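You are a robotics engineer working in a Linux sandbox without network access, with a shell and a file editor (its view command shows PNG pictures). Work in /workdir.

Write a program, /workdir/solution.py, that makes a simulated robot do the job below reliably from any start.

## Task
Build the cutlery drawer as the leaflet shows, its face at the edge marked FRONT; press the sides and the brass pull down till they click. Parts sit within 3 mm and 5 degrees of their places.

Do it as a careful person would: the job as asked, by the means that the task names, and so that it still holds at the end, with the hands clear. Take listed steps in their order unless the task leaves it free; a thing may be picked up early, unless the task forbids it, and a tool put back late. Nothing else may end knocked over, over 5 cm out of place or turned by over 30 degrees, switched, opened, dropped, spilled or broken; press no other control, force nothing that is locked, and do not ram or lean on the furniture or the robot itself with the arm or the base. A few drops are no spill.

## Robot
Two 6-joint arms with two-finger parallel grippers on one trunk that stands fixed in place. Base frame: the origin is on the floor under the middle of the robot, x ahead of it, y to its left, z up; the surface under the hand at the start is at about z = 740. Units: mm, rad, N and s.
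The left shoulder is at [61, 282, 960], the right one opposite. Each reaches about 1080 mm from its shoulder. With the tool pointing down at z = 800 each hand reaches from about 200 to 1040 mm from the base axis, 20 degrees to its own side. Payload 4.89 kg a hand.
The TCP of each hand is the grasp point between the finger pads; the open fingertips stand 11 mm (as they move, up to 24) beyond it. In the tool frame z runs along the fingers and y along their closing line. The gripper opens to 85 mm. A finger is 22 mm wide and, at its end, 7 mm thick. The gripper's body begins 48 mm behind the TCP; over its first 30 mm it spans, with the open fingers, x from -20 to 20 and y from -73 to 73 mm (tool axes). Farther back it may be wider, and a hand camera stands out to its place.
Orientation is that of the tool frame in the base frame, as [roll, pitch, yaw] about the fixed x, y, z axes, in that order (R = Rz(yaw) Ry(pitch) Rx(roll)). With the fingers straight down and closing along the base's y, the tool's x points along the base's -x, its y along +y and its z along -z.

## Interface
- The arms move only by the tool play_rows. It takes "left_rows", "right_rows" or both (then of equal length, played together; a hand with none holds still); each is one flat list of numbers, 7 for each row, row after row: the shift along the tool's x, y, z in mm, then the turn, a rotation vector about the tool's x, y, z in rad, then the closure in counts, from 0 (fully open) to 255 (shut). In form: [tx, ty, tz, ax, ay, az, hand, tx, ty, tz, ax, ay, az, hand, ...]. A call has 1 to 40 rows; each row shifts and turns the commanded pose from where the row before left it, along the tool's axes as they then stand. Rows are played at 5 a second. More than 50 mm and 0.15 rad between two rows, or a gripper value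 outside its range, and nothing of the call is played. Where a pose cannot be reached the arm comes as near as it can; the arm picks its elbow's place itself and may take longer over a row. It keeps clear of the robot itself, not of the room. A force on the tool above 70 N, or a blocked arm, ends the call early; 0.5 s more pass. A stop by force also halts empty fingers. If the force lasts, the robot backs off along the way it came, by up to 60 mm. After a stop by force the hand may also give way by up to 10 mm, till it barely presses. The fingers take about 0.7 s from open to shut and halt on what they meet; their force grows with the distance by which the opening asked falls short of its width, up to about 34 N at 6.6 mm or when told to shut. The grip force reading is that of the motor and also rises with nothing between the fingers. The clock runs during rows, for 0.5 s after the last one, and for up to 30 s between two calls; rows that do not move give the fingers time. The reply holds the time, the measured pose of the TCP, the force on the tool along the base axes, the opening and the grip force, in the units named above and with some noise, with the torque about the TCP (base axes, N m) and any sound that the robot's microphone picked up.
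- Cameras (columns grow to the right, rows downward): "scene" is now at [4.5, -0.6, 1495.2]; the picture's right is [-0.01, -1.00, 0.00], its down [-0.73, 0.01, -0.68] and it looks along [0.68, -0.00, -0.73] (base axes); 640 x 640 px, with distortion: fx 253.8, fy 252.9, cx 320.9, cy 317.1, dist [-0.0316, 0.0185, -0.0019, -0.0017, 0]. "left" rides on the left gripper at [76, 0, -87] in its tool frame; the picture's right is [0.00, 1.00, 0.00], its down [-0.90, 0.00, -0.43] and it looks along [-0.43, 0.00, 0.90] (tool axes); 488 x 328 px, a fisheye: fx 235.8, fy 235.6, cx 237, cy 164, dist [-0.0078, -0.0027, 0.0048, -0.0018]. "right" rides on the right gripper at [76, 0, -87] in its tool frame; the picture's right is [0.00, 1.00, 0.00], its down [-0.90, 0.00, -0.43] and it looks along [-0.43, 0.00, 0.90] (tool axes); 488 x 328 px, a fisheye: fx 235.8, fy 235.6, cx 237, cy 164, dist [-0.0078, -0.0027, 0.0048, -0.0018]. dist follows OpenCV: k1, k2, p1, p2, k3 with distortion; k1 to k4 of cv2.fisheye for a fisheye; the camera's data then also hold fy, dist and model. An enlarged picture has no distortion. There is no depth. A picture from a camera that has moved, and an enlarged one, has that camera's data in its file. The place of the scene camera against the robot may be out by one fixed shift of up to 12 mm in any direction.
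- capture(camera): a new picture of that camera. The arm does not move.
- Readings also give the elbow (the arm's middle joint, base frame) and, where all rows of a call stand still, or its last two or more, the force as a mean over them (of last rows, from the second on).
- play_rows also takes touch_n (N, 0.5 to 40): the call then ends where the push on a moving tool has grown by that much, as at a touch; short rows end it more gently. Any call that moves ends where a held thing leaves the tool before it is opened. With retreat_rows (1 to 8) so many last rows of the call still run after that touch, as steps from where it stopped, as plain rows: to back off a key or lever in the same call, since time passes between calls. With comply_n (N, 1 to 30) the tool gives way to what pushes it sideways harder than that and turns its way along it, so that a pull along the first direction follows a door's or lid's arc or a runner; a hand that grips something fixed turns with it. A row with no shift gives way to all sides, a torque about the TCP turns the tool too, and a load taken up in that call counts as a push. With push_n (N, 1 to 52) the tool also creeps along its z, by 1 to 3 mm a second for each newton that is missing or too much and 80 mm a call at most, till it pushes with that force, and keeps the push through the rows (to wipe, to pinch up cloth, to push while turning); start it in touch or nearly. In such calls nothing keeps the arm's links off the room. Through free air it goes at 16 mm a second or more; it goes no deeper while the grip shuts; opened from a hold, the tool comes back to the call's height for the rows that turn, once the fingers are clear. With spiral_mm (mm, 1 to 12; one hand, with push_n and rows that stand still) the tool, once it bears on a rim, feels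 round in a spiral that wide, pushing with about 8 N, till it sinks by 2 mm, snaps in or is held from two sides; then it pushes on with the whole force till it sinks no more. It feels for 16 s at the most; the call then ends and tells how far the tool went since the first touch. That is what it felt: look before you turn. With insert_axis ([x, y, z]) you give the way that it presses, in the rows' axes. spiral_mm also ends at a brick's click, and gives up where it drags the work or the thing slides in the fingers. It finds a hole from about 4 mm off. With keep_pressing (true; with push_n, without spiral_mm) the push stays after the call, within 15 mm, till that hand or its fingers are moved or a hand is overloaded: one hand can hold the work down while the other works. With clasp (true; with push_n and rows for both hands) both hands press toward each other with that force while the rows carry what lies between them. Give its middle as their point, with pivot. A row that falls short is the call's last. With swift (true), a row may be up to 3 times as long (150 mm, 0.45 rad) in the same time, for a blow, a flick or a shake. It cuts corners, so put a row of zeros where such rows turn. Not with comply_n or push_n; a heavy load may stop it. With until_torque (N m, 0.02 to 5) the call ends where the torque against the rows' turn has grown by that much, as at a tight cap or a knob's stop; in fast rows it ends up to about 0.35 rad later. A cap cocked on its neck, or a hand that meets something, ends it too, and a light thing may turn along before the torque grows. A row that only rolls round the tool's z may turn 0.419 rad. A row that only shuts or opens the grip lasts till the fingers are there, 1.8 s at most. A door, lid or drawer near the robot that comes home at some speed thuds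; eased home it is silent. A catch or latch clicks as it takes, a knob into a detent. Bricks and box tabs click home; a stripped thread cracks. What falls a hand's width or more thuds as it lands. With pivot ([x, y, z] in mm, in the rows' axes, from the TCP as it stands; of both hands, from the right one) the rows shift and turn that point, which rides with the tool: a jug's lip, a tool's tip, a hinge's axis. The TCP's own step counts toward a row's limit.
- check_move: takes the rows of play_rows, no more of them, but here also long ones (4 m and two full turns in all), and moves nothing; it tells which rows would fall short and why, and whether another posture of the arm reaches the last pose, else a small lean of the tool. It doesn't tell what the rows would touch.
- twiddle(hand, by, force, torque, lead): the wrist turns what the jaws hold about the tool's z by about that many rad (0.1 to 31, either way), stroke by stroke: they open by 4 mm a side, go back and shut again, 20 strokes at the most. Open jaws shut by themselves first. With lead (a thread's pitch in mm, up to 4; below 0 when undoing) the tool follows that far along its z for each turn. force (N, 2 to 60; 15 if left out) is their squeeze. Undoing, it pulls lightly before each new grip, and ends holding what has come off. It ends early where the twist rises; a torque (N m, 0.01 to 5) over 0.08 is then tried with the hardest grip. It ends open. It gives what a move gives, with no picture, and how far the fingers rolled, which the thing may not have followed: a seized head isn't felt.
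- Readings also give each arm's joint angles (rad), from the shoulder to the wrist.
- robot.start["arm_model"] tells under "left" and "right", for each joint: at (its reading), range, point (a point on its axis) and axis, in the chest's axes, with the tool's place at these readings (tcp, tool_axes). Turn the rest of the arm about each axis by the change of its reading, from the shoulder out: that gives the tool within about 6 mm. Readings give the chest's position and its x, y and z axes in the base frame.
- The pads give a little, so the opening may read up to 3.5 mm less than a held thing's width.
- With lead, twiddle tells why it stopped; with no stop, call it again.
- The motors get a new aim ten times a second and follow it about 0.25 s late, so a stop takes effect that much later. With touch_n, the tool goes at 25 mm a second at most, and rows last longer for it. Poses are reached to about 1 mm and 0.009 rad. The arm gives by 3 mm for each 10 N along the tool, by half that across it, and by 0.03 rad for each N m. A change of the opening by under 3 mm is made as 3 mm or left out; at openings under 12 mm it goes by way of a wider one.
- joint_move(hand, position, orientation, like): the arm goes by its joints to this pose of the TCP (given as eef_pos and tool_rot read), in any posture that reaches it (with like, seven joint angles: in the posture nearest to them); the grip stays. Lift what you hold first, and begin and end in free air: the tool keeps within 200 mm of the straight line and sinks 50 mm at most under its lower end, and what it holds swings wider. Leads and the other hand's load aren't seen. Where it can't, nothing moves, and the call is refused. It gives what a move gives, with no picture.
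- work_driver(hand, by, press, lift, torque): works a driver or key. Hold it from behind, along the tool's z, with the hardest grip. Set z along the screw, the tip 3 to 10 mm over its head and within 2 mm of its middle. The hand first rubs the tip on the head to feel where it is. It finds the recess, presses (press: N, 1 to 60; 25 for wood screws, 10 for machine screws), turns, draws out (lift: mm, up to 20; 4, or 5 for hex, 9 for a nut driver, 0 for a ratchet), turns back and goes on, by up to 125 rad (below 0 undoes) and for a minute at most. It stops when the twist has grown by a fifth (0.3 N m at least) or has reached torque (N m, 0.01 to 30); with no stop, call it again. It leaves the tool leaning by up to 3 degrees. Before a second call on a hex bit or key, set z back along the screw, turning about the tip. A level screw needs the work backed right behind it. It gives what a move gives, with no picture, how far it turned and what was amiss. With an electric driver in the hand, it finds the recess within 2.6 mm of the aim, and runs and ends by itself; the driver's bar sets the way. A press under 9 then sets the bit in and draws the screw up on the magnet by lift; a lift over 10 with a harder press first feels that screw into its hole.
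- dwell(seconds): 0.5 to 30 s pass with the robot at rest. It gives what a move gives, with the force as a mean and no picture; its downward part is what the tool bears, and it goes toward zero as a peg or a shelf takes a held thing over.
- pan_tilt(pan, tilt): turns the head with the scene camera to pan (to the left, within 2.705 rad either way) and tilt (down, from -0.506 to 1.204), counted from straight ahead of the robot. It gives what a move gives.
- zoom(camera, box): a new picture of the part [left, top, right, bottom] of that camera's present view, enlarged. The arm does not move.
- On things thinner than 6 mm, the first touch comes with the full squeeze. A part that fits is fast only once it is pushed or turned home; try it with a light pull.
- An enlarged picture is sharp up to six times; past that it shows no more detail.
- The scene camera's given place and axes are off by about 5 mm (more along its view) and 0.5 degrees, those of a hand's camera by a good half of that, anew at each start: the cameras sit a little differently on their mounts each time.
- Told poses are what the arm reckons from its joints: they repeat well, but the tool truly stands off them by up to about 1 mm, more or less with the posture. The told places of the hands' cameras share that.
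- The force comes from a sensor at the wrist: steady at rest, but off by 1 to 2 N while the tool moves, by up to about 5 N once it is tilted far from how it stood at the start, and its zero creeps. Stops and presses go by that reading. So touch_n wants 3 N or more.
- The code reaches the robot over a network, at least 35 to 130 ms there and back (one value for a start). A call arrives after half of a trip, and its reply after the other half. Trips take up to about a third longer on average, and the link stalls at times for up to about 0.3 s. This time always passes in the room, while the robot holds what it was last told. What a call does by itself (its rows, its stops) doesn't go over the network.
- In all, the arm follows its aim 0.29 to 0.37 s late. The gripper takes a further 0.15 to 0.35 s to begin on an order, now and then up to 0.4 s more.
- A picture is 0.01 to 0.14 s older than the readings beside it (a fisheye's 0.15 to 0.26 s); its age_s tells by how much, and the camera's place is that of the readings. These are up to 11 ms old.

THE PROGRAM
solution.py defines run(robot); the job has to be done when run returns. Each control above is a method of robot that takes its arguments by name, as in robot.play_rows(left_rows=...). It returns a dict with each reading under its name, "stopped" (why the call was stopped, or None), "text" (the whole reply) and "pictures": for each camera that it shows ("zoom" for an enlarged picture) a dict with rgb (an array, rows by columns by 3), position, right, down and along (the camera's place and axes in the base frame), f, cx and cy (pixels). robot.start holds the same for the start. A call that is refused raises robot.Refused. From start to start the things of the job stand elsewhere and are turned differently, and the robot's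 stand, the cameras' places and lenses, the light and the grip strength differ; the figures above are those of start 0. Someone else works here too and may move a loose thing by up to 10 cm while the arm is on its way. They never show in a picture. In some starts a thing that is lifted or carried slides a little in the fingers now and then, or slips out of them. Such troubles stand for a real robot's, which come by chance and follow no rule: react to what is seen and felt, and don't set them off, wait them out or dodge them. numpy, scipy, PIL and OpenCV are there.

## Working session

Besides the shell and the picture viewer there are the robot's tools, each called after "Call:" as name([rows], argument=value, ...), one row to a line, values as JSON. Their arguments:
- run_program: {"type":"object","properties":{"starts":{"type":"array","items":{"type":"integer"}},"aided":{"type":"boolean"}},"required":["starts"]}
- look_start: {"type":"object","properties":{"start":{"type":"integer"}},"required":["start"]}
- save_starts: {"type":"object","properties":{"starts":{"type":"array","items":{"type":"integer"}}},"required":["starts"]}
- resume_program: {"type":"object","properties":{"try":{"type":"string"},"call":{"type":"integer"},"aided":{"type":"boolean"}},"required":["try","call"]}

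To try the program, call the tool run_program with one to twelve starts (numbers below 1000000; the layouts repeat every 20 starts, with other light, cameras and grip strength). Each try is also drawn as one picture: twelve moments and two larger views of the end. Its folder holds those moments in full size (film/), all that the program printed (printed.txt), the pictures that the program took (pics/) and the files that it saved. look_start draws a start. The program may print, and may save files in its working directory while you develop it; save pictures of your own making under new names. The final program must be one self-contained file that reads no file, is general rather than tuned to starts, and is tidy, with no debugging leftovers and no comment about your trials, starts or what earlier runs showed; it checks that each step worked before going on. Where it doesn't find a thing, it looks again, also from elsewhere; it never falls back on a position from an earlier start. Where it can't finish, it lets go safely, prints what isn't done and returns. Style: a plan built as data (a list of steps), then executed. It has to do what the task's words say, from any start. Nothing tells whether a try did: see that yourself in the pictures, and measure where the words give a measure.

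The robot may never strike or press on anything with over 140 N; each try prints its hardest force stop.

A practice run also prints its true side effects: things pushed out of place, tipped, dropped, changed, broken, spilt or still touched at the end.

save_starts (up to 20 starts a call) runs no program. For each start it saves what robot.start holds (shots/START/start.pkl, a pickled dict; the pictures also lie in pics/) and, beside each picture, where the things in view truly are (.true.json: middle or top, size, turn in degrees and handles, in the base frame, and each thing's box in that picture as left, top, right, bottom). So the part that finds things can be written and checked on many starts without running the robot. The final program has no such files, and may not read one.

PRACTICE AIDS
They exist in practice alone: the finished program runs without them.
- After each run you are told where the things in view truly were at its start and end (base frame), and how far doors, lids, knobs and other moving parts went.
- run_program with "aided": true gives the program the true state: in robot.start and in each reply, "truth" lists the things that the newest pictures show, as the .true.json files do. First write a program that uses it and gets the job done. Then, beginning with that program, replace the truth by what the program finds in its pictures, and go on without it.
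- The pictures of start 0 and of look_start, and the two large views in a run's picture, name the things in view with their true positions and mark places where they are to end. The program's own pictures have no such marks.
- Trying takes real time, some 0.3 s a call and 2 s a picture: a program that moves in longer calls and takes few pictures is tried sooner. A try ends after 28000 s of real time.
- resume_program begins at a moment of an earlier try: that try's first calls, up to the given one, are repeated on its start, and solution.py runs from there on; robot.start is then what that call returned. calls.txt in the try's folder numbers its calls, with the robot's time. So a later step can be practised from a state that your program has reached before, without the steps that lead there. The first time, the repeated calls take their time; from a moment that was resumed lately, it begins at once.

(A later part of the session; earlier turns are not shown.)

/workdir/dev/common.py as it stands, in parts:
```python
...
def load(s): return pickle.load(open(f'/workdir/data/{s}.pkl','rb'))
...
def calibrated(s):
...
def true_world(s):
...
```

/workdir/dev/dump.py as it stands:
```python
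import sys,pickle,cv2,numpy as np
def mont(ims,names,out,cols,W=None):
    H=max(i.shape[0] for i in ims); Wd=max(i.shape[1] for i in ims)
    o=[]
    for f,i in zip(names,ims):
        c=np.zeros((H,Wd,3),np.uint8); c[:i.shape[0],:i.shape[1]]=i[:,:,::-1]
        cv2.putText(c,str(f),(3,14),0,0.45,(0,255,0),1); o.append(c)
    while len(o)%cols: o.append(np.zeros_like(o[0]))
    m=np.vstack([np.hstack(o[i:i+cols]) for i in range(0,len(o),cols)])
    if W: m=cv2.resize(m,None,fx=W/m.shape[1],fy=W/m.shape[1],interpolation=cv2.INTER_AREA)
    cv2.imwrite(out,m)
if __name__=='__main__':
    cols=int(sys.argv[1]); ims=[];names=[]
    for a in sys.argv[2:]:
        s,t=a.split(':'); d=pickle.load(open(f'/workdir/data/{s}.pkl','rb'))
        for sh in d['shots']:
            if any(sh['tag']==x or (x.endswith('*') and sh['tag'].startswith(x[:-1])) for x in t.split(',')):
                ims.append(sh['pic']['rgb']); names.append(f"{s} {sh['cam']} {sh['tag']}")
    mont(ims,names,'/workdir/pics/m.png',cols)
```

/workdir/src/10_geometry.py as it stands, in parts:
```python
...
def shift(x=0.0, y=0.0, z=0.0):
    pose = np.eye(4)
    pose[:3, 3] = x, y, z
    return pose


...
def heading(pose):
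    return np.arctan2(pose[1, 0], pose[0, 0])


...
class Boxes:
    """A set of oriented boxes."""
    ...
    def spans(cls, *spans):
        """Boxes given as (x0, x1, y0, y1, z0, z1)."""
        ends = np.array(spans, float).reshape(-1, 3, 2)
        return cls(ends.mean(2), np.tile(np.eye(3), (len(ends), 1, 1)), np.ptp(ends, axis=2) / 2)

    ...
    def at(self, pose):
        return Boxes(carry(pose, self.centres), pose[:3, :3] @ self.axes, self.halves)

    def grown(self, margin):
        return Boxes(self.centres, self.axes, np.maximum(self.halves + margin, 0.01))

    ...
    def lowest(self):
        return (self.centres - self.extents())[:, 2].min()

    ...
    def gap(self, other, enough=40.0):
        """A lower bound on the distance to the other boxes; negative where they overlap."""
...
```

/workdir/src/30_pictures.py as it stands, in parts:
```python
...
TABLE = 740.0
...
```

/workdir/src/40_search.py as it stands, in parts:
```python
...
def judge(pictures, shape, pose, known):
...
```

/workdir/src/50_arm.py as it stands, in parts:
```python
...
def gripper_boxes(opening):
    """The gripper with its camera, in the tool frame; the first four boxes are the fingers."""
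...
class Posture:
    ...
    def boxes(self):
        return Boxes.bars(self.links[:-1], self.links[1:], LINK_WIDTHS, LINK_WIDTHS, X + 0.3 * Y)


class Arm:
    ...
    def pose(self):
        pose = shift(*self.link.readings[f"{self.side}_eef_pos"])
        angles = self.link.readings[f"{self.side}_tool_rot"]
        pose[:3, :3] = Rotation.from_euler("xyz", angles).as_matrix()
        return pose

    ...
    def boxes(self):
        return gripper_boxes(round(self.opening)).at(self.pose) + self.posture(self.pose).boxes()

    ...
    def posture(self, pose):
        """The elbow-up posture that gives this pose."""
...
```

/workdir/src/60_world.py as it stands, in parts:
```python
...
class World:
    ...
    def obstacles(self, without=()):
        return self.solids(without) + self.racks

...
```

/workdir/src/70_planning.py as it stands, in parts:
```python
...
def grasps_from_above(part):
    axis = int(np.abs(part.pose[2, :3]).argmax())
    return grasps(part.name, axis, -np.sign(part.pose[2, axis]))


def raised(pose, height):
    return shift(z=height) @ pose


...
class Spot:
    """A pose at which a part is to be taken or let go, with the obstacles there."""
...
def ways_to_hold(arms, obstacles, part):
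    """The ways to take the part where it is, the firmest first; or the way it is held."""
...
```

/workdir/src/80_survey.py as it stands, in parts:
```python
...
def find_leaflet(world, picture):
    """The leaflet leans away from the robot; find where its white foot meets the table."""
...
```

```bash
cd /workdir; cat src/85_skills.py src/90_plan.py src/95_run.py; cat dev/build.sh dev/hooks.py dev/hooks2.py
```

```text
# ---------------------------------------------------------------------------------------------
# What the hands do
# ---------------------------------------------------------------------------------------------

HELD = (0.8, 0.05, 4.0, 0.0005, 0.05, 0.0005)
SLIDES = [shift(z=sink) @ spin(Y, tilt) for sink in (0, -6) for tilt in (0, -0.07, 0.07, -0.18, 0.18)]
SEATED = (1.5, 1.5, 4.0, 0.03, 0.03, 0.01)
RISES = [shift(z=rise) for rise in (0, 5, 11)]
LOOK_DISTANCE = 110.0


def stand_off(cell, tool, opening):
    """The tool's pose, backed off till the fingers, open or shut, are clear of everything."""
    obstacles, fingers = cell.world.obstacles(), gripper_boxes(opening) + gripper_boxes(0)
    poses = [tool @ shift(z=-back) for back in np.arange(15.0, 120.0, 3.0)]
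    return next((pose for pose in poses if fingers.at(pose).gap(obstacles) > 6), poses[-1])


def close_on(arm, part, grasp):
    """Slide the open fingers over the part and shut them on it."""
    start = arm.aim
    met = arm.touch(part.pose @ grasp.tool, 8)
    if not met:
        arm.set_opening(0)
    if met or abs(arm.opening - grasp.width) > 3.5:
        arm.set_opening(grasp.opening)
        arm.move(start, step=15.0)
        raise Setback(f"the {arm.side} hand got no hold of the {part.name}")
    error = difference(arm.pose, part.pose @ grasp.tool) * (1, 0, 1, 0, 1, 0)
    arm.load, arm.grasp = part, grasp
    arm.hold = inverse(grasp.tool @ make_pose(error[:3], error[3:]))


def take(cell, arm, part, grasp):
    """Look at the part from some way off and from close by, then take hold of it."""
    arm.set_opening(grasp.opening)
    cell.travel(arm, within_reach(arm, part.pose @ grasp.tool @ shift(z=-LOOK_DISTANCE)))
    pictures = cell.close_ups(arm, part)
    confirm(cell.world, part, pictures)
    cell.travel(arm, stand_off(cell, part.pose @ grasp.tool, grasp.opening))
    confirm(cell.world, part, pictures + cell.close_ups(arm, part))
    arm.move(stand_off(cell, part.pose @ grasp.tool, grasp.opening))
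    close_on(arm, part, grasp)


def let_go(cell, arm):
    """Open the fingers and draw them off the part."""
    arm.load = None
    arm.set_opening(arm.grasp.opening)
    arm.move(stand_off(cell, arm.aim, arm.grasp.opening), step=15.0)


def lift(cell, arm):
    """Raise the load straight up till it is free."""
    part, start = arm.load, arm.aim
    height = free_height(part.boxes(), cell.world.obstacles(without=[part]), 6.0) + 10
    if arm.touch(raised(start, height), 15):
        arm.touch(start, 15)
        let_go(cell, arm)
        raise Setback(f"the {part.name} is stuck")


def pick(cell, transfer, part):
    """Pick the part up, unless the arm holds it already."""
    if transfer.arm.load is not part:
        cell.engage(transfer.arm)
        take(cell, transfer.arm, part, transfer.grasp)
        lift(cell, transfer.arm)


def measure_load(cell, arm, with_drawer=False):
    """Measure how the load sits between the pads, along which it may have slid."""
    world, part, tool = cell.world, arm.load, arm.pose
    pictures = cell.close_ups(arm, part, from_afar=True)
    drawer = measure_drawer(world, pictures) if with_drawer else []
    pivot = tool @ shift(z=6) @ spin(Y, np.arctan2(tool[2, 0], tool[2, 2]))
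    measure_part(world, part, pictures, pivot, HELD, SLIDES, drawer)
    arm.hold = inverse(tool) @ part.pose


def set_down(cell, arm, goal):
    """Carry the load to a place on the table and leave it there."""
    part = arm.load
    cell.travel(arm, raised(goal, TRAVEL_MARGIN + 5) @ inverse(arm.hold))
    measure_load(cell, arm)
    arm.move(raised(goal, 8) @ inverse(arm.hold))
    arm.touch(raised(goal, -6) @ inverse(arm.hold), 4)
    part.pose = goal
    let_go(cell, arm)


def hand_over(cell, part, giver, meeting, taker):
    """Pass the part from one hand to the other."""
    pick(cell, giver, part)
    cell.travel(giver.arm, meeting @ inverse(giver.arm.hold))
    measure_load(cell, giver.arm)
    take(cell, taker.arm, part, taker.grasp)
    let_go(cell, giver.arm)
    cell.travel(giver.arm, giver.arm.aim @ shift(z=-50))
    cell.rest(giver.arm)


def line_up(cell, arm, tool_at, height):
    """Bring the load to this height over its seat, and correct its place by sight."""
    world, part = cell.world, arm.load
    for _ in range(4):
        arm.move(tool_at(height))
        expected = inverse(world.bottom.pose) @ part.pose
        measure_load(cell, arm, with_drawer=True)
        if apart(part.shape, inverse(world.bottom.pose) @ part.pose, expected) < 1.5:
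            break
    arm.move(tool_at(height))


def pass_rim(arm, tool_at, rim):
    """Ease the load past a rim, shaking it a little; returns whether it hangs free again."""
    arm.play([arm.aim] * 3)
    free = arm.force[2]
    if arm.touch(tool_at(rim + 1.5), 8):
        return False
    shakes = [(0, 0, -1), (1, 0, -1.5), (0, 1, -1.5), (-1, 0, -2), (0, -1, -2), (0, 0, -3), (0, 0, -4.5)]
    poses = [tool_at(rim + z, 1.2 * x, 1.2 * y) for x, y, z in shakes for _ in range(2)]
    stopped = arm.play(poses + poses[-1:] * 2, touch_n=20)
    log('   rim', rim, 'force', arm.force - (0, 0, free), arm.moment, stopped)
    return not stopped and arm.force[2] - free < 2.5


def insert(cell, arm, step, seat):
    """Hold the load over its seat, line it up by sight and lower it in."""
    world, part, top = cell.world, arm.load, step.rims[0]

    def tool_at(height, x=0.0, y=0.0):
        lead = step.lead * np.clip(height / top, 0, 1)
        return world.bottom.pose @ shift(x, y - lead, height) @ seat @ inverse(arm.hold)

    cell.engage(arm)
    cell.travel(arm, tool_at(top + 25))
    for _ in range(3):
        measure_load(cell, arm, with_drawer=True)
        line_up(cell, arm, tool_at, top + 5)
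        clicks = cell.link.clicks
        if all(pass_rim(arm, tool_at, rim) for rim in step.rims):
            arm.touch(tool_at(-3), 10)
        part.clicked = cell.link.clicks > clicks
        short = (inverse(world.bottom.pose) @ part.pose)[2, 3] - seat[2, 3]
        log('   short %.1f' % short)
        if part.clicked or short < 4.0:
            return let_go(cell, arm)
        arm.move(raised(arm.aim, top + 20 - short), step=14.0)
    raise Setback(f"the {part.name} doesn't go in")


def fingertip_on(cell, places):
    """Set shut fingertips on the first of the places; returns their arm."""
    arm, pose = plan_fingertip(cell.arms, places, cell.world.obstacles())
    cell.engage(arm)
    arm.set_opening(0)
    cell.travel(arm, raised(pose, 15))
    if not arm.touch(raised(pose, -12), 5):
        arm.move(raised(pose, 15))
        raise Setback("there was nothing to press on")
    return arm


def press(cell, part, place, force):
    """Press down on a place on the part's top; returns the arm that did."""
    clicks = cell.link.clicks
    arm = fingertip_on(cell, [carry(part.pose, (*place, part.shape.half[2]))])
    start = arm.aim
    arm.play([start] * 10, push_n=force)
    log('   pressed', arm.pose[:3, 3] - start[:3, 3], arm.force)
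    arm.move(raised(start, 15), step=15.0)
    part.clicked |= cell.link.clicks > clicks
    return arm


def inspect(cell, arm, part, seat):
    """Look at a part in its seat; returns how far its worst corner is from where it belongs."""
    world = cell.world
    if np.linalg.norm(arm.aim[:3, 3] - part.pose[:3, 3]) > 150:
        raise Setback("no hand is near")
    cell.travel(arm, within_reach(arm, arm.aim @ shift(z=-60)))
    pictures = cell.close_ups(arm, part, from_afar=True)
    drawer = measure_drawer(world, pictures)
    part.pose = world.bottom.pose @ seat
    if measure_part(world, part, pictures, part.pose, SEATED, RISES, drawer) < 0.35 and not part.clicked:
        part.lose()
        raise Setback(f"the {part.name} isn't in its seat")
    log('   off', (difference(part.pose, world.bottom.pose @ seat) * K6).round(1))
    return apart(part.shape, part.pose, world.bottom.pose @ seat)


def drag_bottom(cell, site):
    """Draw the bottom over the table with the fingertips."""
    world = cell.world
    way = site[:3, 3] - world.bottom.pose[:3, 3]
    place = carry(world.bottom.pose, world.bottom.shape.half[2] * Z) + 60 * unit(way)
    arm = fingertip_on(cell, [place, place + way])
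    arm.play([arm.aim] * 3 + arm.way(arm.aim, shift(*way) @ arm.aim, 5.0)[:36], push_n=20)
    arm.move(raised(arm.aim, 30), step=15.0)
    world.set_drawer(shift(*way) @ world.bottom.pose)
    picture = cell.view(arm, world.bottom.pose[:3, 3], 280)
    measure_drawer(world, [picture or cell.from_afar(world.bottom.pose[:3, 3], 250)])


# ---------------------------------------------------------------------------------------------
# The plan
# ---------------------------------------------------------------------------------------------

@dataclass(eq=False)
class Step:
    """A part and its seat.  The rims are the heights over the seat at which the part enters
    holes or grooves.  It starts down in front of its seat by the lead, to keep it off its
    neighbours.  A part with catches is pressed at these places of its top till it clicks."""
    part: str
    seat: np.ndarray
    rims: tuple
    lead: float = 0.0
    catches: tuple = ()


ACROSS = np.pi / 2
DOWELS = ((0, 0), (-100, 0), (100, 0))
PLAN = [
    Step("left side", seat("left side", -123, 0, yaw=ACROSS), (9,), catches=DOWELS),
    Step("right side", seat("right side", 123, 0, yaw=ACROSS), (9,), catches=DOWELS),
    Step("inner front", seat("inner front", 0, -123), (68,)),
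    Step("back", seat("back", 0, 123), (68,)),
    Step("cross divider", seat("cross divider", 0, 58), (68,)),
    *(Step("long divider", seat("long divider", x, -32.5, yaw=ACROSS), (68, 45)) for x in LONG_SLOTS),
    *(Step("short divider", seat("short divider", x, 90.5, yaw=ACROSS), (68, 45)) for x in SHORT_SLOTS),
    Step("face", seat("face", 0, -145.2, foot=3), (77, 20), lead=2.5),
    Step("pull", seat("pull", 0, -153.4, foot=82), (16,), catches=((0, 9), (0, 9))),
    Step("till", seat("till", 0, 88, foot=57), (23,), lead=1.5),
]


ATTEMPTS = 10


def park(cell, part, keep_clear, onward=None):
    """Set the part down out of the way; returns whether there was a way to."""
    transfer = plan_parking(cell.arms, cell.world, part, keep_clear, onward)
    if transfer:
        pick(cell, transfer, part)
        set_down(cell, transfer.arm, transfer.goal)
    return transfer is not None


def prepare(cell):
    world = cell.world
    site = plan_site(cell.arms, world, PLAN)
    log('site', site[:2, 3] - world.bottom.pose[:2, 3])
    clear = swept(world.bottom.shape.boxes, world.bottom.pose, site).grown(-30) + finished_drawer(PLAN).at(site)
    for part in in_the_way(world, site, PLAN):
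        for _ in range(4):
            try:
                if part.pose is None:
                    find(cell, part)
                park(cell, part, clear)
                break
            except Setback as s:
                log('SETBACK', s)
    if np.linalg.norm(site[:2, 3] - world.bottom.pose[:2, 3]) > 10:
        drag_bottom(cell, site)


def fetch(cell, part, step):
    """Get the part into a hand that can seat it; returns the transfer that is left to do."""
    world = cell.world
    for _ in range(3):
        goal = world.bottom.pose @ step.seat
        transfer = plan_transfer(cell.arms, world, part, goal)
        if transfer:
            pick(cell, transfer, part)
            return transfer
        stands = upright(part.shape, part.pose)[2, 2] > 0.8
        if stands and park(cell, part, finished_drawer(PLAN).at(world.bottom.pose), goal):
            continue
        handover = plan_handover(cell.arms, world, part, goal)
        if handover:
            hand_over(cell, part, *handover)
        elif not park(cell, part, finished_drawer(PLAN).at(world.bottom.pose)):
            break
    raise Setback(f"no hand can take the {part.name} to its seat")


def secure(cell, arm, part, step):
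    """Press the part home and make sure that it is."""
    world = cell.world
    seat_pose = nearest_alike(part.shape, world.bottom.pose @ step.seat, part.pose)
    seat = inverse(world.bottom.pose) @ seat_pose
    for place in step.catches:
        if not part.clicked:
            arm = press(cell, part, place, 50)
    if step.catches and not part.clicked:
        raise Setback(f"the {part.name} doesn't click")
    for _ in range(3):
        if inspect(cell, arm, part, seat) < 2.5 or part.clicked:
            part.seat = step.seat
            return world.set_drawer(world.bottom.pose)
        part.pose = upright(part.shape, part.pose)
        arm = press(cell, part, (0.6 * part.shape.half[0] * np.clip(50 * part.pose[2, 0], -1, 1), 0), 15)
    raise Setback(f"the {part.name} doesn't sit right")


def build_in(cell, step):
    world = cell.world
    part = next(part for part in world.parts if part.name == step.part and part.seat is None)
    for _ in range(ATTEMPTS):
        try:
            if part.pose is None:
                find(cell, part)
            transfer = fetch(cell, part, step)
            log('transfer', transfer.arm.side, transfer.cost)
            insert(cell, transfer.arm, step, inverse(world.bottom.pose) @ transfer.goal)
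            return secure(cell, transfer.arm, part, step)
        except Setback as setback:
            log('SETBACK', setback)
            print(setback)
    raise Setback(f"the {step.part} isn't built in")


def run(robot):
    cell = Cell(robot, [step.part for step in PLAN])
    survey(cell)
    prepare(cell)
    for step in PLAN:
        build_in(cell, step)
    for arm in cell.arms:
        cell.rest(arm)
#!/bin/bash
# usage: build.sh [extra files appended]
cd /workdir; cat src/[0-9]*.py "$@" > solution.py; python3 -m py_compile solution.py
# ---- development hooks (never part of the final program) ----
import time, pickle, traceback
np.set_printoptions(precision=2, suppress=True, linewidth=200)
K6 = np.array([1, 1, 1, 1e3, 1e3, 1e3])
NAMES={'drawer bottom':'bottom','drawer back':'back','drawer face':'face','top till':'till','left drawer side':'left side','right drawer side':'right side','edge pull':'pull'}
LOG = open("log.txt", "w")
def log(*a):
    print(*a, file=LOG, flush=True)
def true_parts(truth):
    out=[]
    for t in truth:
        n=NAMES.get(t['name'],t['name'])
        if n not in SHAPES: continue
        P=shift(*t['centre'])@spin(Z,np.radians(t['yaw']))
        if 'side' in n: P=P@spin(Z,np.pi/2)@shift(z=4.5)
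        if n=='face': P=P@shift(y=-11.5,z=0.5)
        if n=='cross divider' and t.get('tilt',0)>60: P=P@spin(X,np.pi/2)
        out.append((n,P,t))
    return out
def err(part, truth):
    es=[difference(part.pose@S,P) for n,P,t in true_parts(truth) if n==part.name for S in (part.shape.symmetries if part.name!='bottom' else [np.eye(4)])]
    return min(es,key=lambda e:np.linalg.norm(e[:3])+50*np.linalg.norm(e[3:])) if es else None
# ---- tracing ----
CELL = []
def _truth(): return CELL[0].link.readings.get('truth') or []
def _now(): return '%.0f' % CELL[0].link.readings['time_s']
CALLS=[0]
_call = Link.call
def _call2(self, control, **a):
    CALLS[0] += 1
    r = _call(self, control, **a)
    h = r['text'].partition('heard:')[2].strip()
    if h or (r['stopped'] and 'as was asked' not in r['stopped']): log('   call', CALLS[0], control, '|', (r['stopped'] or '')[:90], '| heard', h)
    return r
Link.call = _call2
_init = Cell.__init__
def _init2(self, *a):
    _init(self, *a); CELL.append(self)
Cell.__init__ = _init2
SHOTS = []
_pic = Cell.picture
def _pic2(self, data, camera):
    p = _pic(self, data, camera); p.data, p.cam, p.n = data, camera, CALLS[0]; return p
Cell.picture = _pic2
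def trace(name, after=None):
    f = globals()[name]
    def g(*a, **k):
        log(f'[{_now()}s #{CALLS[0]} cpu{time.process_time():.0f}]', name, *[getattr(x, 'name', None) or getattr(x, 'part', None) or getattr(x, 'side', '') for x in a if not isinstance(x,(Cell,World))])
        r = f(*a, **k)
        if after: after(r, *a)
        return r
    globals()[name] = g
def _e(part):
    e = err(part, _truth()) if part.pose is not None else None
    return None if e is None else (e * K6).round(1)
def _snap(tag, world, part, pictures):
    pickle.dump(dict(tag=tag, part=world.parts.index(part), truth=_truth(), pics=[(p.data, p.cam, p.mount.pose, (p.arms.centres, p.arms.axes, p.arms.halves)) for p in pictures],
        parts=[(p.name, p.pose, p.seat) for p in world.parts + [world.leaflet]], racks=(world.racks.centres, world.racks.axes, world.racks.halves), table=world.table, tools=[a.pose for a in CELL[0].arms]), open(f'snap_{CALLS[0]:03d}_{tag}.pkl', 'wb'))
_confirm = confirm
def confirm(world, part, pictures):
    b = part.pose; _snap('confirm', world, part, pictures)
    _confirm(world, part, pictures)
    log('   confirm', (difference(part.pose, b) * K6).round(1), 'err', _e(part))
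_mp = measure_part
def measure_part(world, part, pictures, pivot, spread, starts, drawer):
    b = part.pose; _snap('measure', world, part, pictures)
    r = _mp(world, part, pictures, pivot, spread, starts, drawer)
    e = err(world.bottom, _truth())
    log('   part %.2f' % r, (difference(part.pose, b) * K6).round(1), 'err', _e(part), *(['drawer', (difference(world.bottom.pose, LASTB[0]) * K6).round(1)[[0,1,5]], 'err', None if e is None else e[:3].round(1)] if drawer else []))
    return r
LASTB=[None]
_md = measure_drawer
def measure_drawer(world, pictures):
    LASTB[0] = world.bottom.pose
    return _md(world, pictures)
for _n in ('survey', 'prepare', 'build_in', 'find', 'pick', 'set_down', 'insert', 'press', 'inspect', 'drag_bottom', 'hand_over'):
    if _n in globals(): trace(_n)
_run = run
def run(robot):
    try:
        _run(robot)
    except Exception:
        log(traceback.format_exc()); print('EXC', traceback.format_exc()[-300:])
    log('end', _now(), CALLS[0], 'cpu', time.process_time())
```

```bash
cd /workdir; cat dev/t_plan.py dev/common.py dev/snap.py; ls runs; ls runs/014_start56 | head -30
```

```text
exec(open('/workdir/dev/common.py').read())
def brief(t,part=None):
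    if t is None: return 'NONE'
    g=t.grasp.tool; tilt=np.degrees(np.arccos(np.abs(g[:3,2]).max()))
    return f"{t.arm.side[0]}{t.cost:.1f}"+(f"t{tilt:.0f}" if tilt>1 else '')
for s in map(int,sys.argv[1:]):
    d,arms,w=true_world(s); t0=time.time()
    site=plan_site(arms,w,PLAN); t1=time.time()
    out=[f'{s} {t1-t0:.0f}s drag {(site[:2,3]-w.bottom.pose[:2,3]).round().astype(int)}']
    for p in in_the_way(w,site,PLAN):
        clear=swept(w.bottom.shape.boxes,w.bottom.pose,site).grown(-30)+finished_drawer(PLAN).at(site)
        t=plan_parking(arms,w,p,clear)
        out.append(f'park {p.name[:5]} {brief(t,p)} {t.goal[:2,3].astype(int) if t else ""}')
        if t: p.pose=t.goal
    w.set_drawer(site)
    for st in PLAN:
        p=[p for p in w.parts if p.name==st.part and p.seat is None][0]
        t=plan_transfer(arms,w,p,site@st.seat) if p.pose is not None else None
        if t is None and p.pose is not None:
            t2=time.time()
            k=plan_parking(arms,w,p,finished_drawer(PLAN).at(site),site@st.seat) if p.pose[2,2]>.8 else None
            if k: out.append(f'P({brief(k)} {time.time()-t2:.0f}s)')
            else:
                h=plan_handover(arms,w,p,site@st.seat); out.append(f'H({brief(h[0])} {h[1][:3,3].round()} {brief(h[2])} {time.time()-t2:.0f}s)' if h else 'FAIL')
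        else: out.append(brief(t,p))
        p.seat=st.seat; p.pose=site@st.seat
    print(' '.join(out),f'{time.time()-t1:.0f}s',flush=True)
import sys,pickle,glob,time,cv2,numpy as np
sys.path.insert(0,'/workdir/dev')
for f in sorted(glob.glob('/workdir/src/[0-9]*.py')): exec(compile(open(f).read(),f,'exec'))
from dump import mont
def log(*a): pass
NAMES={'drawer bottom':'bottom','drawer back':'back','drawer face':'face','top till':'till','left drawer side':'left side','right drawer side':'right side','edge pull':'pull'}
def true_parts(truth):
    out=[]
    for t in truth:
        n=NAMES.get(t['name'],t['name'])
        if n not in SHAPES: continue
        P=shift(*t['centre'])@spin(Z,np.radians(t['yaw']))
        if 'side' in n: P=P@spin(Z,np.pi/2)@shift(z=4.5)
        if n=='face': P=P@shift(y=-11.5,z=0.5)
        if n.endswith('divider'): P[2,3]=round(P[2,3]-0.5)+0.5 if abs(P[2,3]-746)>1 else P[2,3]
        if n.endswith('divider') and abs(t['foot_top_z'][1]-t['foot_top_z'][0]-45)<0.6: P[2,3]=t['foot_top_z'][0]+22.5
        if n=='cross divider' and t.get('tilt',0)>60: P=P@spin(X,np.pi/2)
        out.append((n,P,t))
    return out
def load(s): return pickle.load(open(f'/workdir/data/{s}.pkl','rb'))
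def draw(sightings,up=1,img=None):
    pic=sightings[0].picture
    im=cv2.resize(np.ascontiguousarray(pic.rgb),None,fx=up,fy=up,interpolation=cv2.INTER_CUBIC) if img is None else img
    for s in sightings:
        e,sup=s.support()
        for p,v in zip(s.picture.project(e.points),sup):
            cv2.circle(im,tuple(np.round(((p+0.5)*up-0.5)*16).astype(int)),12,(int(255*(1-v)),int(255*v),0),-1,cv2.LINE_AA,4)
    return im
def sumboxes(l):
    o=Boxes()
    for b in l: o=o+b
    return o
def pics_of(d,mounts):
    out=[]
    for sh in d['shots']:
        g=sumboxes([gripper_boxes(85).grown(1).at(sh['tools'][h]) for h in HANDS])
        p=Picture(sh['pic'],mounts[sh['cam']],g); p.tag=sh['tag']; p.cam=sh['cam']; out.append(p)
    return out
def new_mounts():
    m={h:Estimate(np.eye(4),[1.8,1.8,4.5,.004,.004,.004]) for h in HANDS}
    m['scene']=Estimate(np.eye(4),[10,10,12,.01,.01,.01]); return m
def calibrated(s):
    d=load(s); m=new_mounts(); pics=pics_of(d,m); parts=true_parts(d['truth'])
    B=[P for n,P,t in parts if n=='bottom'][0]
    others=sumboxes([SHAPES[n].boxes.grown(3).at(P) for n,P,t in parts if n!='bottom'])
    e=Estimate(B,[10,10,0.3,.001,.001,.05])
    S=[Sighting(p,SHAPES['bottom'],e,others) for p in pics if p.tag.startswith('bottom')]
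    fit(S,[e,m['left'],m['right']],(8,4,2,1))
    S=[Sighting(p,SHAPES['bottom'],e,others) for p in pics if p.tag.startswith('tile')]
    fit(S,[m['scene']],(30,15,8,4,2,1))
    parts=[(n,e.pose if n=='bottom' else P,t) for n,P,t in parts]
    return d,m,pics,parts
K6=np.array([1,1,1,1e3,1e3,1e3])
np.set_printoptions(precision=2,suppress=True,linewidth=200)
class FakeLink:
    def __init__(s,start): s.readings=dict(start)
def true_world(s):
    d=load(s); link=FakeLink(d['start']); arms=[Arm(link,h) for h in HANDS]
    w=World([st.part for st in PLAN])
    for n,P,t in true_parts(d['truth']):
        p=[p for p in w.parts if p.name==n and p.pose is None][0]; p.pose=P
    X0,Y0=[p.pose[:2,3]-(0,220) for p in w.parts if p.name=='right side'][0]
    w.leaflet.pose=shift(X0+192,Y0+55,TABLE+6)@spin(Z,-np.pi/2)@spin(X,-0.62)@shift(z=152.5)
    w.racks=Boxes.spans((X0-66,X0+66,Y0+205,Y0+431,740,762),(X0-150,X0+24,Y0-366,Y0-234,740,762))
    w.table=np.array([[X0-275,Y0-650],[X0+450,Y0+650]])
    return d,arms,w
exec(open('/workdir/dev/common.py').read())
def load_snap(path):
    if not path.startswith('/'):
        r,n=path.split(':'); path=glob.glob(f'/workdir/runs/{r}/snap_{int(n):03d}_*.pkl')[0]
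    d=pickle.load(open(path,'rb'))
    w=World([s.part for s in PLAN])
    for p,(n,pose,seat_) in zip(w.parts+[w.leaflet],d['parts']): p.name,p.pose,p.seat=n,pose,seat_
    w.racks=Boxes(*d['racks']); w.table=d['table']
    pics=[]
    for data,c,m,a in d['pics']:
        p=Picture(data,Estimate(m,SCENE_DRIFT),Boxes(*a)); p.cam=c; p.drifts=c=='scene'; pics.append(p)
    return d,w,w.parts[d['part']],pics
def overlay(w,part,p,up=1,drawer=True):
    S=[Sighting(p,part.shape,Estimate(part.pose,RESTING),w.solids(without=[part]).grown(.5))] if part.pose is not None else []
    if drawer: S.append(Sighting(p,w.drawer(),Estimate(w.bottom.pose,RESTING),w.solids(without=w.built).grown(3)))
    return draw(S,up)
002_start0
003_start0
004_start0
005_start0
006_start17
007_start17
008_start17
009_start0
009_start10
009_start11
009_start12
009_start5
009_start6
009_start7
009_start9
010_start20
010_start21
010_start22
010_start23
010_start24
010_start25
010_start26
010_start27
010_start28
010_start29
011_start30
011_start31
011_start32
011_start33
011_start34
011_start35
011_start36
011_start37
011_start38
011_start39
012_start41
012_start46
013_start41
013_start42
013_start49
013_start54
014_start56
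calls.txt
film
film.png
log.txt
pics
printed.txt
snap_043_confirm.pkl
snap_045_confirm.pkl
snap_053_measure.pkl
snap_056_measure.pkl
snap_061_measure.pkl
snap_064_measure.pkl
snap_067_measure.pkl
snap_081_measure.pkl
snap_084_confirm.pkl
snap_086_confirm.pkl
snap_093_measure.pkl
snap_097_measure.pkl
snap_112_measure.pkl
snap_115_confirm.pkl
snap_117_confirm.pkl
snap_126_measure.pkl
snap_129_measure.pkl
snap_136_measure.pkl
snap_139_confirm.pkl
snap_141_confirm.pkl
snap_149_measure.pkl
snap_152_measure.pkl
snap_158_measure.pkl
snap_161_measure.pkl
```

```bash
cd /workdir; export OMP_NUM_THREADS=1 OPENBLAS_NUM_THREADS=1; cat > dev/t_pull.py <<'E'
exec(open('/workdir/dev/common.py').read())
for s in range(20,40):
    d,arms,w=true_world(s)
    p=[p for p in w.parts if p.name=='pull'][0]
    obst=w.obstacles(without=[p])
    hs=list(ways_to_hold(arms,obst,p))
    print(s,'pull',p.pose[:3,3],'yaw %.0f'%np.degrees(heading(p.pose)),'bottom',w.bottom.pose[:2,3],'%.0f'%np.degrees(heading(w.bottom.pose)),'dist',[int(np.linalg.norm((p.pose[:3,3]-a.base)[:2])) for a in arms],len(hs),sorted({(h.arm.side[0],int(h.grasp.width),round(h.cost,1)) for h in hs},key=lambda t:t[2])[:3])
E
python3 dev/t_pull.py
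```

```text
20 pull [960. 338. 748.] yaw 96 bottom [842.  29.] -90 dist [903, 1176] 4 [('l', 50, np.float64(2.8)), ('l', 50, np.float64(3.0)), ('l', 50, np.float64(4.3))]
21 pull [1070.  344.  748.] yaw -2 bottom [852.  54.] 90 dist [1012, 1266] 0 []
22 pull [863. -85. 748.] yaw -108 bottom [ 630. -107.] -8 dist [948, 870] 104 [('r', 42, np.float64(0.0)), ('r', 50, np.float64(0.0)), ('r', 50, np.float64(0.1))]
23 pull [861. 440. 748.] yaw -165 bottom [888. -49.] 178 dist [801, 1175] 88 [('l', 42, np.float64(0.0)), ('l', 50, np.float64(0.0)), ('l', 42, np.float64(0.1))]
24 pull [873. 358. 748.] yaw 84 bottom [ 834. -102.] -92 dist [815, 1125] 112 [('l', 42, np.float64(0.0)), ('l', 50, np.float64(0.0)), ('l', 42, np.float64(0.1))]
25 pull [956. 201. 748.] yaw 111 bottom [804. -21.] -87 dist [922, 1090] 0 []
26 pull [1011.  216.  748.] yaw 98 bottom [772. -73.] -83 dist [972, 1144] 0 []
27 pull [838.  11. 748.] yaw 152 bottom [609.  91.] -90 dist [879, 889] 160 [('l', 42, np.float64(0.0)), ('l', 50, np.float64(0.0)), ('r', 50, np.float64(0.1))]
28 pull [920. -75. 748.] yaw -153 bottom [694. -77.] 99 dist [992, 926] 48 [('r', 42, np.float64(1.0)), ('r', 42, np.float64(1.1)), ('r', 42, np.float64(1.8))]
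29 pull [1008.  349.  748.] yaw 148 bottom [689. 104.] -94 dist [950, 1220] 0 []
30 pull [973. 335. 748.] yaw -147 bottom [736.  31.] 93 dist [916, 1184] 24 [('l', 50, np.float64(1.3)), ('l', 50, np.float64(1.4)), ('l', 50, np.float64(2.1))]
31 pull [968. 450. 748.] yaw -26 bottom [701.  65.] -83 dist [908, 1257] 68 [('l', 50, np.float64(0.9)), ('l', 42, np.float64(0.9)), ('l', 42, np.float64(1.0))]
32 pull [840. 349. 748.] yaw -9 bottom [ 629. -112.] 178 dist [783, 1095] 124 [('l', 42, np.float64(0.0)), ('l', 50, np.float64(0.0)), ('l', 42, np.float64(0.1))]
33 pull [950. 460. 748.] yaw -65 bottom [804. -12.] 84 dist [890, 1251] 72 [('l', 50, np.float64(0.2)), ('l', 42, np.float64(0.2)), ('l', 50, np.float64(0.3))]
34 pull [1039.  317.  748.] yaw -20 bottom [754. -78.] -95 dist [984, 1225] 24 [('l', 42, np.float64(2.6)), ('l', 42, np.float64(3.1)), ('l', 42, np.float64(3.2))]
35 pull [635. 302. 748.] yaw -104 bottom [783. -29.] -100 dist [586, 923] 180 [('l', 42, np.float64(0.0)), ('l', 50, np.float64(0.0)), ('l', 42, np.float64(0.1))]
36 pull [775. 401. 748.] yaw 86 bottom [708. -55.] -87 dist [715, 1088] 124 [('l', 42, np.float64(0.0)), ('l', 50, np.float64(0.0)), ('l', 42, np.float64(0.1))]
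37 pull [1100.  312.  748.] yaw -172 bottom [806.   4.] 93 dist [1045, 1271] 0 []
38 pull [877. 378. 748.] yaw -34 bottom [673.  20.] -3 dist [817, 1141] 78 [('l', 42, np.float64(0.0)), ('l', 50, np.float64(0.0)), ('l', 42, np.float64(0.1))]
39 pull [958. 444. 748.] yaw 11 bottom [733.  29.] -175 dist [898, 1246] 68 [('l', 42, np.float64(0.5)), ('l', 50, np.float64(0.5)), ('l', 42, np.float64(0.6))]
```

```bash
cd /workdir; export OMP_NUM_THREADS=1 OPENBLAS_NUM_THREADS=1; cat > dev/t_pull2.py <<'E'
exec(open('/workdir/dev/common.py').read())
from collections import Counter
for s in (21,25,26,29,33,37):
    d,arms,w=true_world(s)
    p=[p for p in w.parts if p.name=='pull'][0]
    obst=w.obstacles(without=[p]); spot=Spot(p.shape,p.pose,obst)
    c=Counter()
    for g in grasps_from_above(p):
      for arm in arms[:1]:
        tool=p.pose@g.tool
        po=[arm.posture(q) for q in (tool,raised(tool,spot.lift),tool@shift(z=-60))]
        if min(q.spare for q in po)<4: c['reach']+=1; continue
        if not all(q.easy for q in po): c['turn']+=1; continue
        gr=gripper_boxes(g.opening)
        if gr.at(tool).gap(spot.own)<1: c['own']+=1; continue
        if gripper_boxes(round(g.width)).at(tool).lowest()<TABLE+1: c['table']+=1; continue
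        r={n:min(gr.at(tool@shift(z=-b)).gap(o) for b in (0,20,45)) for n,o in (('leaf',w.leaflet.boxes()),('leaf10',w.leaflet.boxes().grown(10)),('rack',w.racks),('all',obst))}
        if r['all']<1.2: c[str([k for k in r if r[k]<1.2])]+=1; continue
        c['ok']+=1
    print(s,dict(c),'leaf',w.leaflet.pose[:3,3], 'pull',p.pose[:3,3])
E
python3 dev/t_pull2.py; ls shots | head -30; ls shots/25/pics 2>/dev/null
```

```text
21 {'reach': 128, "['leaf', 'leaf10', 'all']": 8, 'turn': 8} leaf [1145.61  110.    870.12] pull [1070.  344.  748.]
25 {'reach': 80, "['leaf', 'leaf10', 'all']": 64} leaf [1045.61   10.    870.12] pull [956. 201. 748.]
26 {'reach': 120, "['leaf', 'leaf10', 'all']": 24} leaf [1045.61  -40.    870.12] pull [1011.  216.  748.]
29 {'reach': 112, "['leaf', 'leaf10', 'all']": 32} leaf [995.61 110.   870.12] pull [1008.  349.  748.]
33 {'ok': 72, 'reach': 64, "['all']": 8} leaf [1145.61   10.    870.12] pull [950. 460. 748.]
37 {'reach': 136, 'turn': 4, "['leaf10', 'all']": 4} leaf [1095.61   10.    870.12] pull [1100.  312.  748.]
0
1
10
11
12
13
14
15
16
17
18
19
2
3
4
5
6
7
8
9
```

```bash
cd /workdir; ls shots/5/pics; python3 - <<'E'
import cv2,numpy as np,pickle
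ims=[]
for s in (21,25,26,29,37,34):
    d=pickle.load(open(f'/workdir/data/{s}.pkl','rb'))
    t=[sh for sh in d['shots'] if sh['tag'].startswith('tile')]
    print([ (sh['tag'],sh['pic']['rgb'].shape) for sh in d['shots']][:12]) if s==21 else 0
    ims.append(cv2.resize(t[-2]['pic']['rgb'],(520,520)))
cv2.imwrite('/workdir/pics/pulls.png',np.vstack([np.hstack(ims[:3]),np.hstack(ims[3:])])[...,::-1])
E
```

```text
000_left.json
000_left.png
000_left.true.json
000_right.json
000_right.png
000_right.true.json
000_scene.json
000_scene.png
000_scene.true.json
[('scene', (640, 640, 3)), ('tile-400', (640, 640, 3)), ('tile0', (640, 640, 3)), ('tile400', (640, 640, 3)), ('sides', (328, 488, 3)), ('dividers', (328, 488, 3)), ('dividers_z', (488, 488, 3)), ('edge pull', (328, 488, 3)), ('edge pull_z', (488, 488, 3)), ('bottom0', (328, 488, 3)), ('bottom1', (328, 488, 3)), ('bottom2', (328, 488, 3))]
```

View /workdir/pics/pulls.png

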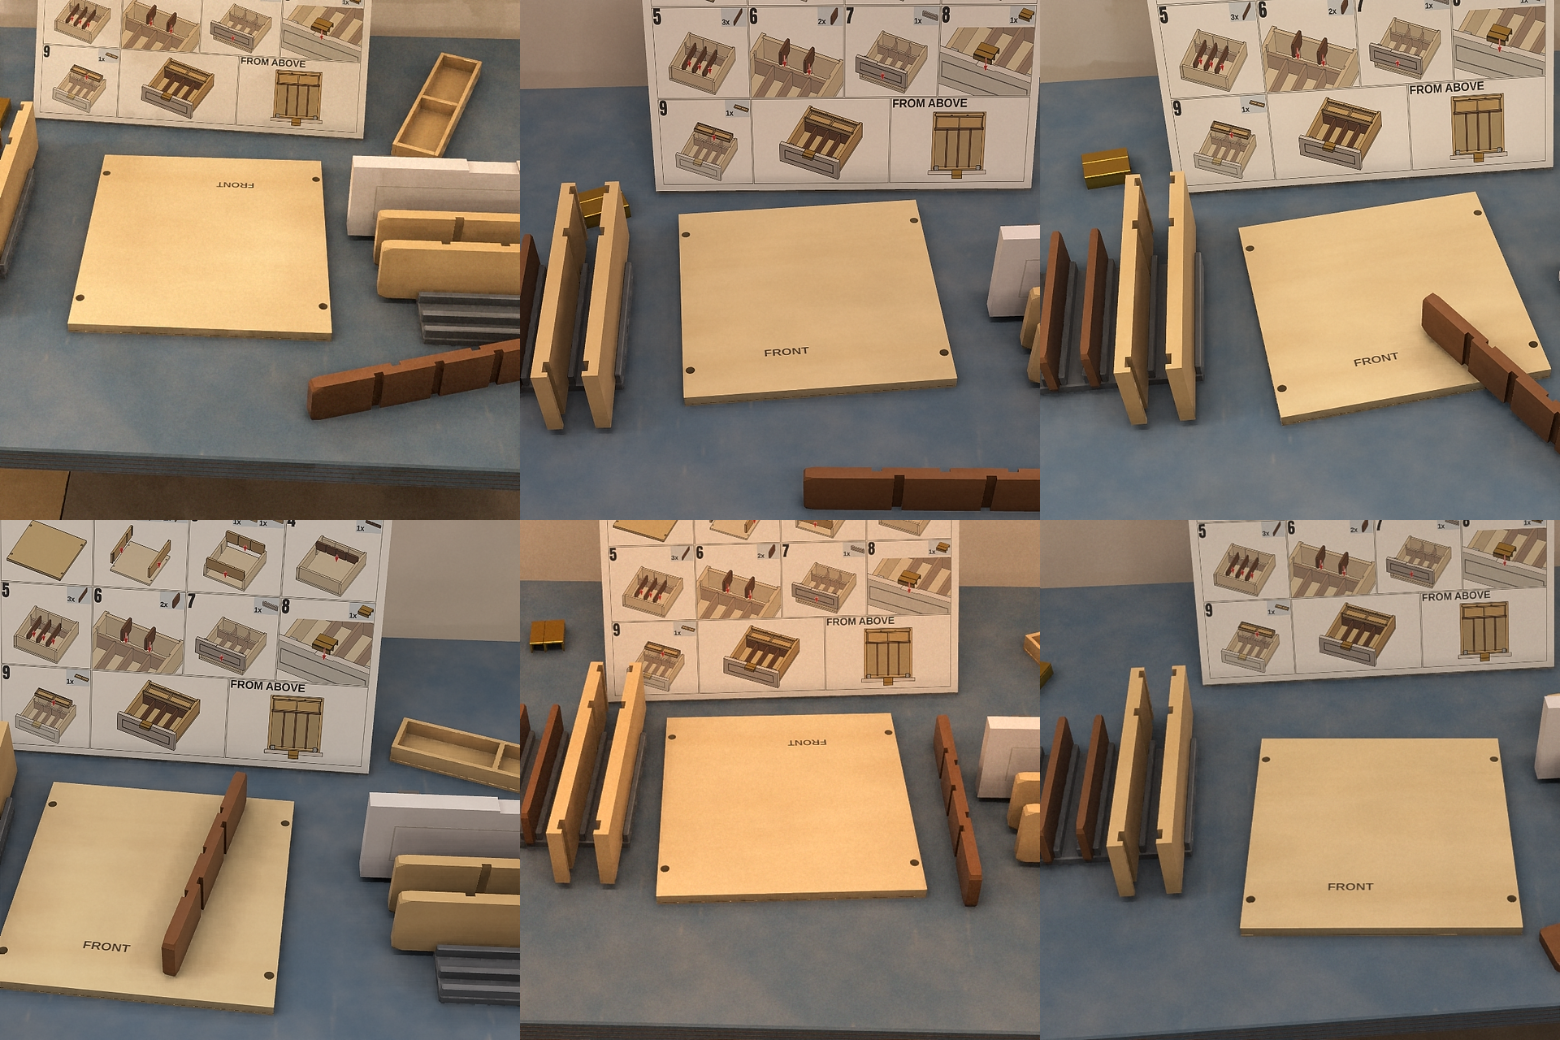

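```bash
cd /workdir; export OMP_NUM_THREADS=1 OPENBLAS_NUM_THREADS=1; cat > dev/mk_leaf.py <<'E'
exec(open('/workdir/dev/common.py').read())
out={}
for s in range(20,40):
    d,m,pics,parts=calibrated(s)
    _,arms,w=true_world(s); g=w.leaflet.pose.copy()
    p=[p for p in pics if p.tag=='tile0'][0]
    find_leaflet(w,p)
    out[s]=w.leaflet.pose
    print(s,(w.leaflet.pose[:3,3]-g[:3,3]).round(),'%.0f'%np.degrees(heading(w.leaflet.pose)+np.pi/2), '%.2f'%judge([p],w.leaflet.shape,w.leaflet.pose,Boxes()).score)
pickle.dump(out,open('/workdir/data/leaf.pkl','wb'))
E
python3 dev/mk_leaf.py
```

```text
20 [ 5. 59. -0.] 0 0.75
21 [ -1. -39.  -1.] -4 0.58
22 [ 0. 10. -3.] -9 0.46
23 [20. 97. -0.] 1 0.60
24 [ 1. -6. -1.] -8 0.37
25 [ 17. -82.  -0.] -2 0.78
26 [  4. -34.  -0.] -0 0.77
27 [25. 24.  0.] -2 0.85
28 [-9. 24. -2.] 5 0.45
29 [-25. -17.  -0.] -3 0.82
30 [ 21. -51.  -3.] -1 0.50
31 [-15.  18.  -0.] -6 0.85
32 [-16.  57.  -3.] -6 0.53
33 [-21. -72.  -1.] 5 0.67
34 [  5. -65.  -0.] 0 0.83
35 [15. 58. -0.] 5 0.59
36 [18. 44. -2.] -5 0.39
37 [-23.  -1.  -1.] 4 0.59
38 [ 28. -27.  -3.] -3 0.55
39 [ 6. -5. -2.] -0 0.43
```

```bash
cd /workdir; export OMP_NUM_THREADS=1 OPENBLAS_NUM_THREADS=1; python3 - <<'E'
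s=open('dev/common.py').read()
s=s.replace("    w.racks=Boxes.spans((X0-66","    import os\n    if os.path.exists('/workdir/data/leaf.pkl'): w.leaflet.pose=pickle.load(open('/workdir/data/leaf.pkl','rb'))[s]\n    w.racks=Boxes.spans((X0-66")
open('dev/common.py','w').write(s)
E
python3 dev/t_pull2.py; (python3 dev/t_plan.py 20 21 22 23 24 25 26 27 28 29 > /tmp/a.txt &  python3 dev/t_plan.py 30 31 32 33 34 35 36 37 38 39 > /tmp/b.txt; wait); cat /tmp/a.txt /tmp/b.txt
```

```text
21 {'reach': 128, "['leaf10', 'all']": 4, 'turn': 8, "['all']": 4} leaf [1144.88   70.51  869.39] pull [1070.  344.  748.]
25 {'reach': 80, 'ok': 8, "['all']": 56} leaf [1062.91  -71.97  870.01] pull [956. 201. 748.]
26 {'reach': 120, "['leaf10', 'all']": 24} leaf [1049.43  -74.15  869.95] pull [1011.  216.  748.]
29 {'reach': 88, "['leaf', 'leaf10', 'all']": 56} leaf [970.39  93.16 870.  ] pull [1008.  349.  748.]
33 {'ok': 72, 'reach': 64, "['all']": 8} leaf [1125.02  -62.35  868.94] pull [950. 460. 748.]
37 {'reach': 136, 'turn': 4, 'ok': 4} leaf [1072.81    9.34  869.16] pull [1100.  312.  748.]
20 4s drag [-150    0] park cross l0.1 [640 385] l0.0 l0.1 r0.1 r3.7 l0.3 l1.2 l1.2 l1.2 l1.2 l1.2 r2.9 l5.3t10 r4.5t30 4s
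21 50s drag [-105   20] park cross r0.1 [ 665 -420] l0.4 P(l0.3 0s) r4.5t30 r3.6 r0.3 l1.2 l1.2 l1.2 l1.2 l1.2 r9.1t40 P(l5.4t30 0s) r9.9t40 4s
22 1s drag [0 0] l0.3 r0.2 r0.2 r3.3 r0.4 l1.3 l1.3 l1.3 l1.3 l1.3 r3.0 r0.3 r4.7t10 1s
23 2s drag [-150    0] park cross r0.2 [ 665 -560] l3.7t10 l0.2 r0.3 r3.5 r0.4 l1.3 l1.3 l1.3 l2.5t10 l1.3 r3.1 l0.0 r7.9t30 2s
24 1s drag [-90   0] park cross r1.2 [ 765 -665] l0.0 l1.9t10 r0.1 r0.1 r0.3 l1.2 l1.2 l1.2 l2.3t10 l3.6t20 r3.8 l0.4 r2.6t20 2s
25 2s drag [-105    0] park cross r0.2 [ 615 -525] l0.0 l0.1 r0.1 r3.3 r0.3 l1.2 l1.2 l1.2 l1.2 l1.2 r2.9 l1.8t10 r0.7 2s
26 3s drag [-120  -20] park cross r0.1 [ 590 -560] l0.1 l0.1 r0.1 r3.3 r0.3 l1.2 l1.2 l1.3 l1.2 l1.2 r2.9 FAIL r0.5 3s
27 1s drag [0 0] park cross r1.4 [ 590 -455] l0.0 l0.1 l0.0 r3.3 r0.2 l1.2 l1.2 l1.2 l1.2 l1.2 r2.9 l0.3 r0.5 2s
28 0s drag [0 0] park cross r3.7t20 [ 590 -420] park pull r1.1t10 [615 245] l1.2 l0.4 r0.4 r0.4 r0.1 l1.2 l1.2 l1.2 l1.3 l1.3 r2.8 r0.2 r4.1t30 2s
29 7s drag [-30 -20] park cross l0.3 [515 455] l0.0 l0.1 l0.1 r3.6 l0.3 l1.2 l1.2 l1.2 l1.2 l1.2 r2.9 FAIL r0.5 4s
30 5s drag [-105  -20] park cross r0.2 [ 515 -455] l0.4 l0.6 r0.4 r3.6 r0.2 l1.2 l1.2 l1.2 l1.3 l1.2 r3.2 l1.3t10 r0.5 2s
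31 4s drag [-60  20] l0.0 l0.1 l0.0 r3.5 l0.0 l1.2 l1.2 l1.3 l1.2 l1.2 r2.9 l1.0 r2.0t10 0s
32 1s drag [-15 -20] park cross r0.2 [ 515 -630] r0.2 l0.2 r0.3 r3.5 r0.1 l1.3 l1.3 l1.3 l1.3 l1.3 r3.1 l0.4 r0.6 2s
33 8s drag [-45   0] l0.6 P(l0.3 0s) r2.4t10 r3.6 r0.3 l1.2 l1.2 l1.2 l1.2 l1.2 r6.2t20 FAIL r2.6t20 24s
34 1s drag [-45  20] park cross r0.2 [ 690 -630] l0.0 l0.0 r0.1 r3.3 H(r1.4 [710.   0. 880.] l2.9 4s) l1.2 l1.2 l1.2 l1.2 l2.2t10 r2.9 l2.7t20 r0.5 6s
35 1s drag [-75  20] l0.0 l0.0 r0.1 r3.3 r0.1 l1.2 l1.2 l1.2 l1.2 l1.2 r2.9 l0.1 r2.0t10 0s
36 1s drag [-60 -20] l0.0 r0.1 r0.1 r3.3 r1.2 l1.2 l1.2 l1.2 l1.2 l1.2 r2.9 l0.3 r0.4 0s
37 3s drag [-105  -40] park cross r2.9 [ 590 -385] l0.4 l0.4 r0.4 r3.6 r0.1 l1.2 l1.2 l1.2 l1.3 l1.2 r3.9 l7.6t40 r4.9t10 2s
38 2s drag [-15  20] park cross r0.2 [ 540 -455] l0.3 l0.3 r0.2 r3.3 r0.0 l1.3 l1.3 l1.3 l1.3 l1.3 r3.0 l0.2 r1.2 3s
39 5s drag [-120  -20] park cross r0.2 [ 515 -455] l0.2 l0.2 r0.3 r3.5 r0.4 l1.3 l1.3 l1.3 l1.3 l1.2 r3.1 l1.1 r0.5 2s
```

```bash
cd /workdir; python3 - <<'E'
import cv2,numpy as np,pickle
ims=[]
for s in (21,25,26,29,37,34):
    d=pickle.load(open(f'/workdir/data/{s}.pkl','rb'))
    t=[sh for sh in d['shots'] if sh['tag']=='edge pull']
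    ims.append(t[0]['pic']['rgb'] if t else np.zeros((328,488,3),np.uint8))
cv2.imwrite('/workdir/pics/pulls.png',np.vstack([np.hstack(ims[:3]),np.hstack(ims[3:])])[...,::-1])
E
```

```text
(no output)
```

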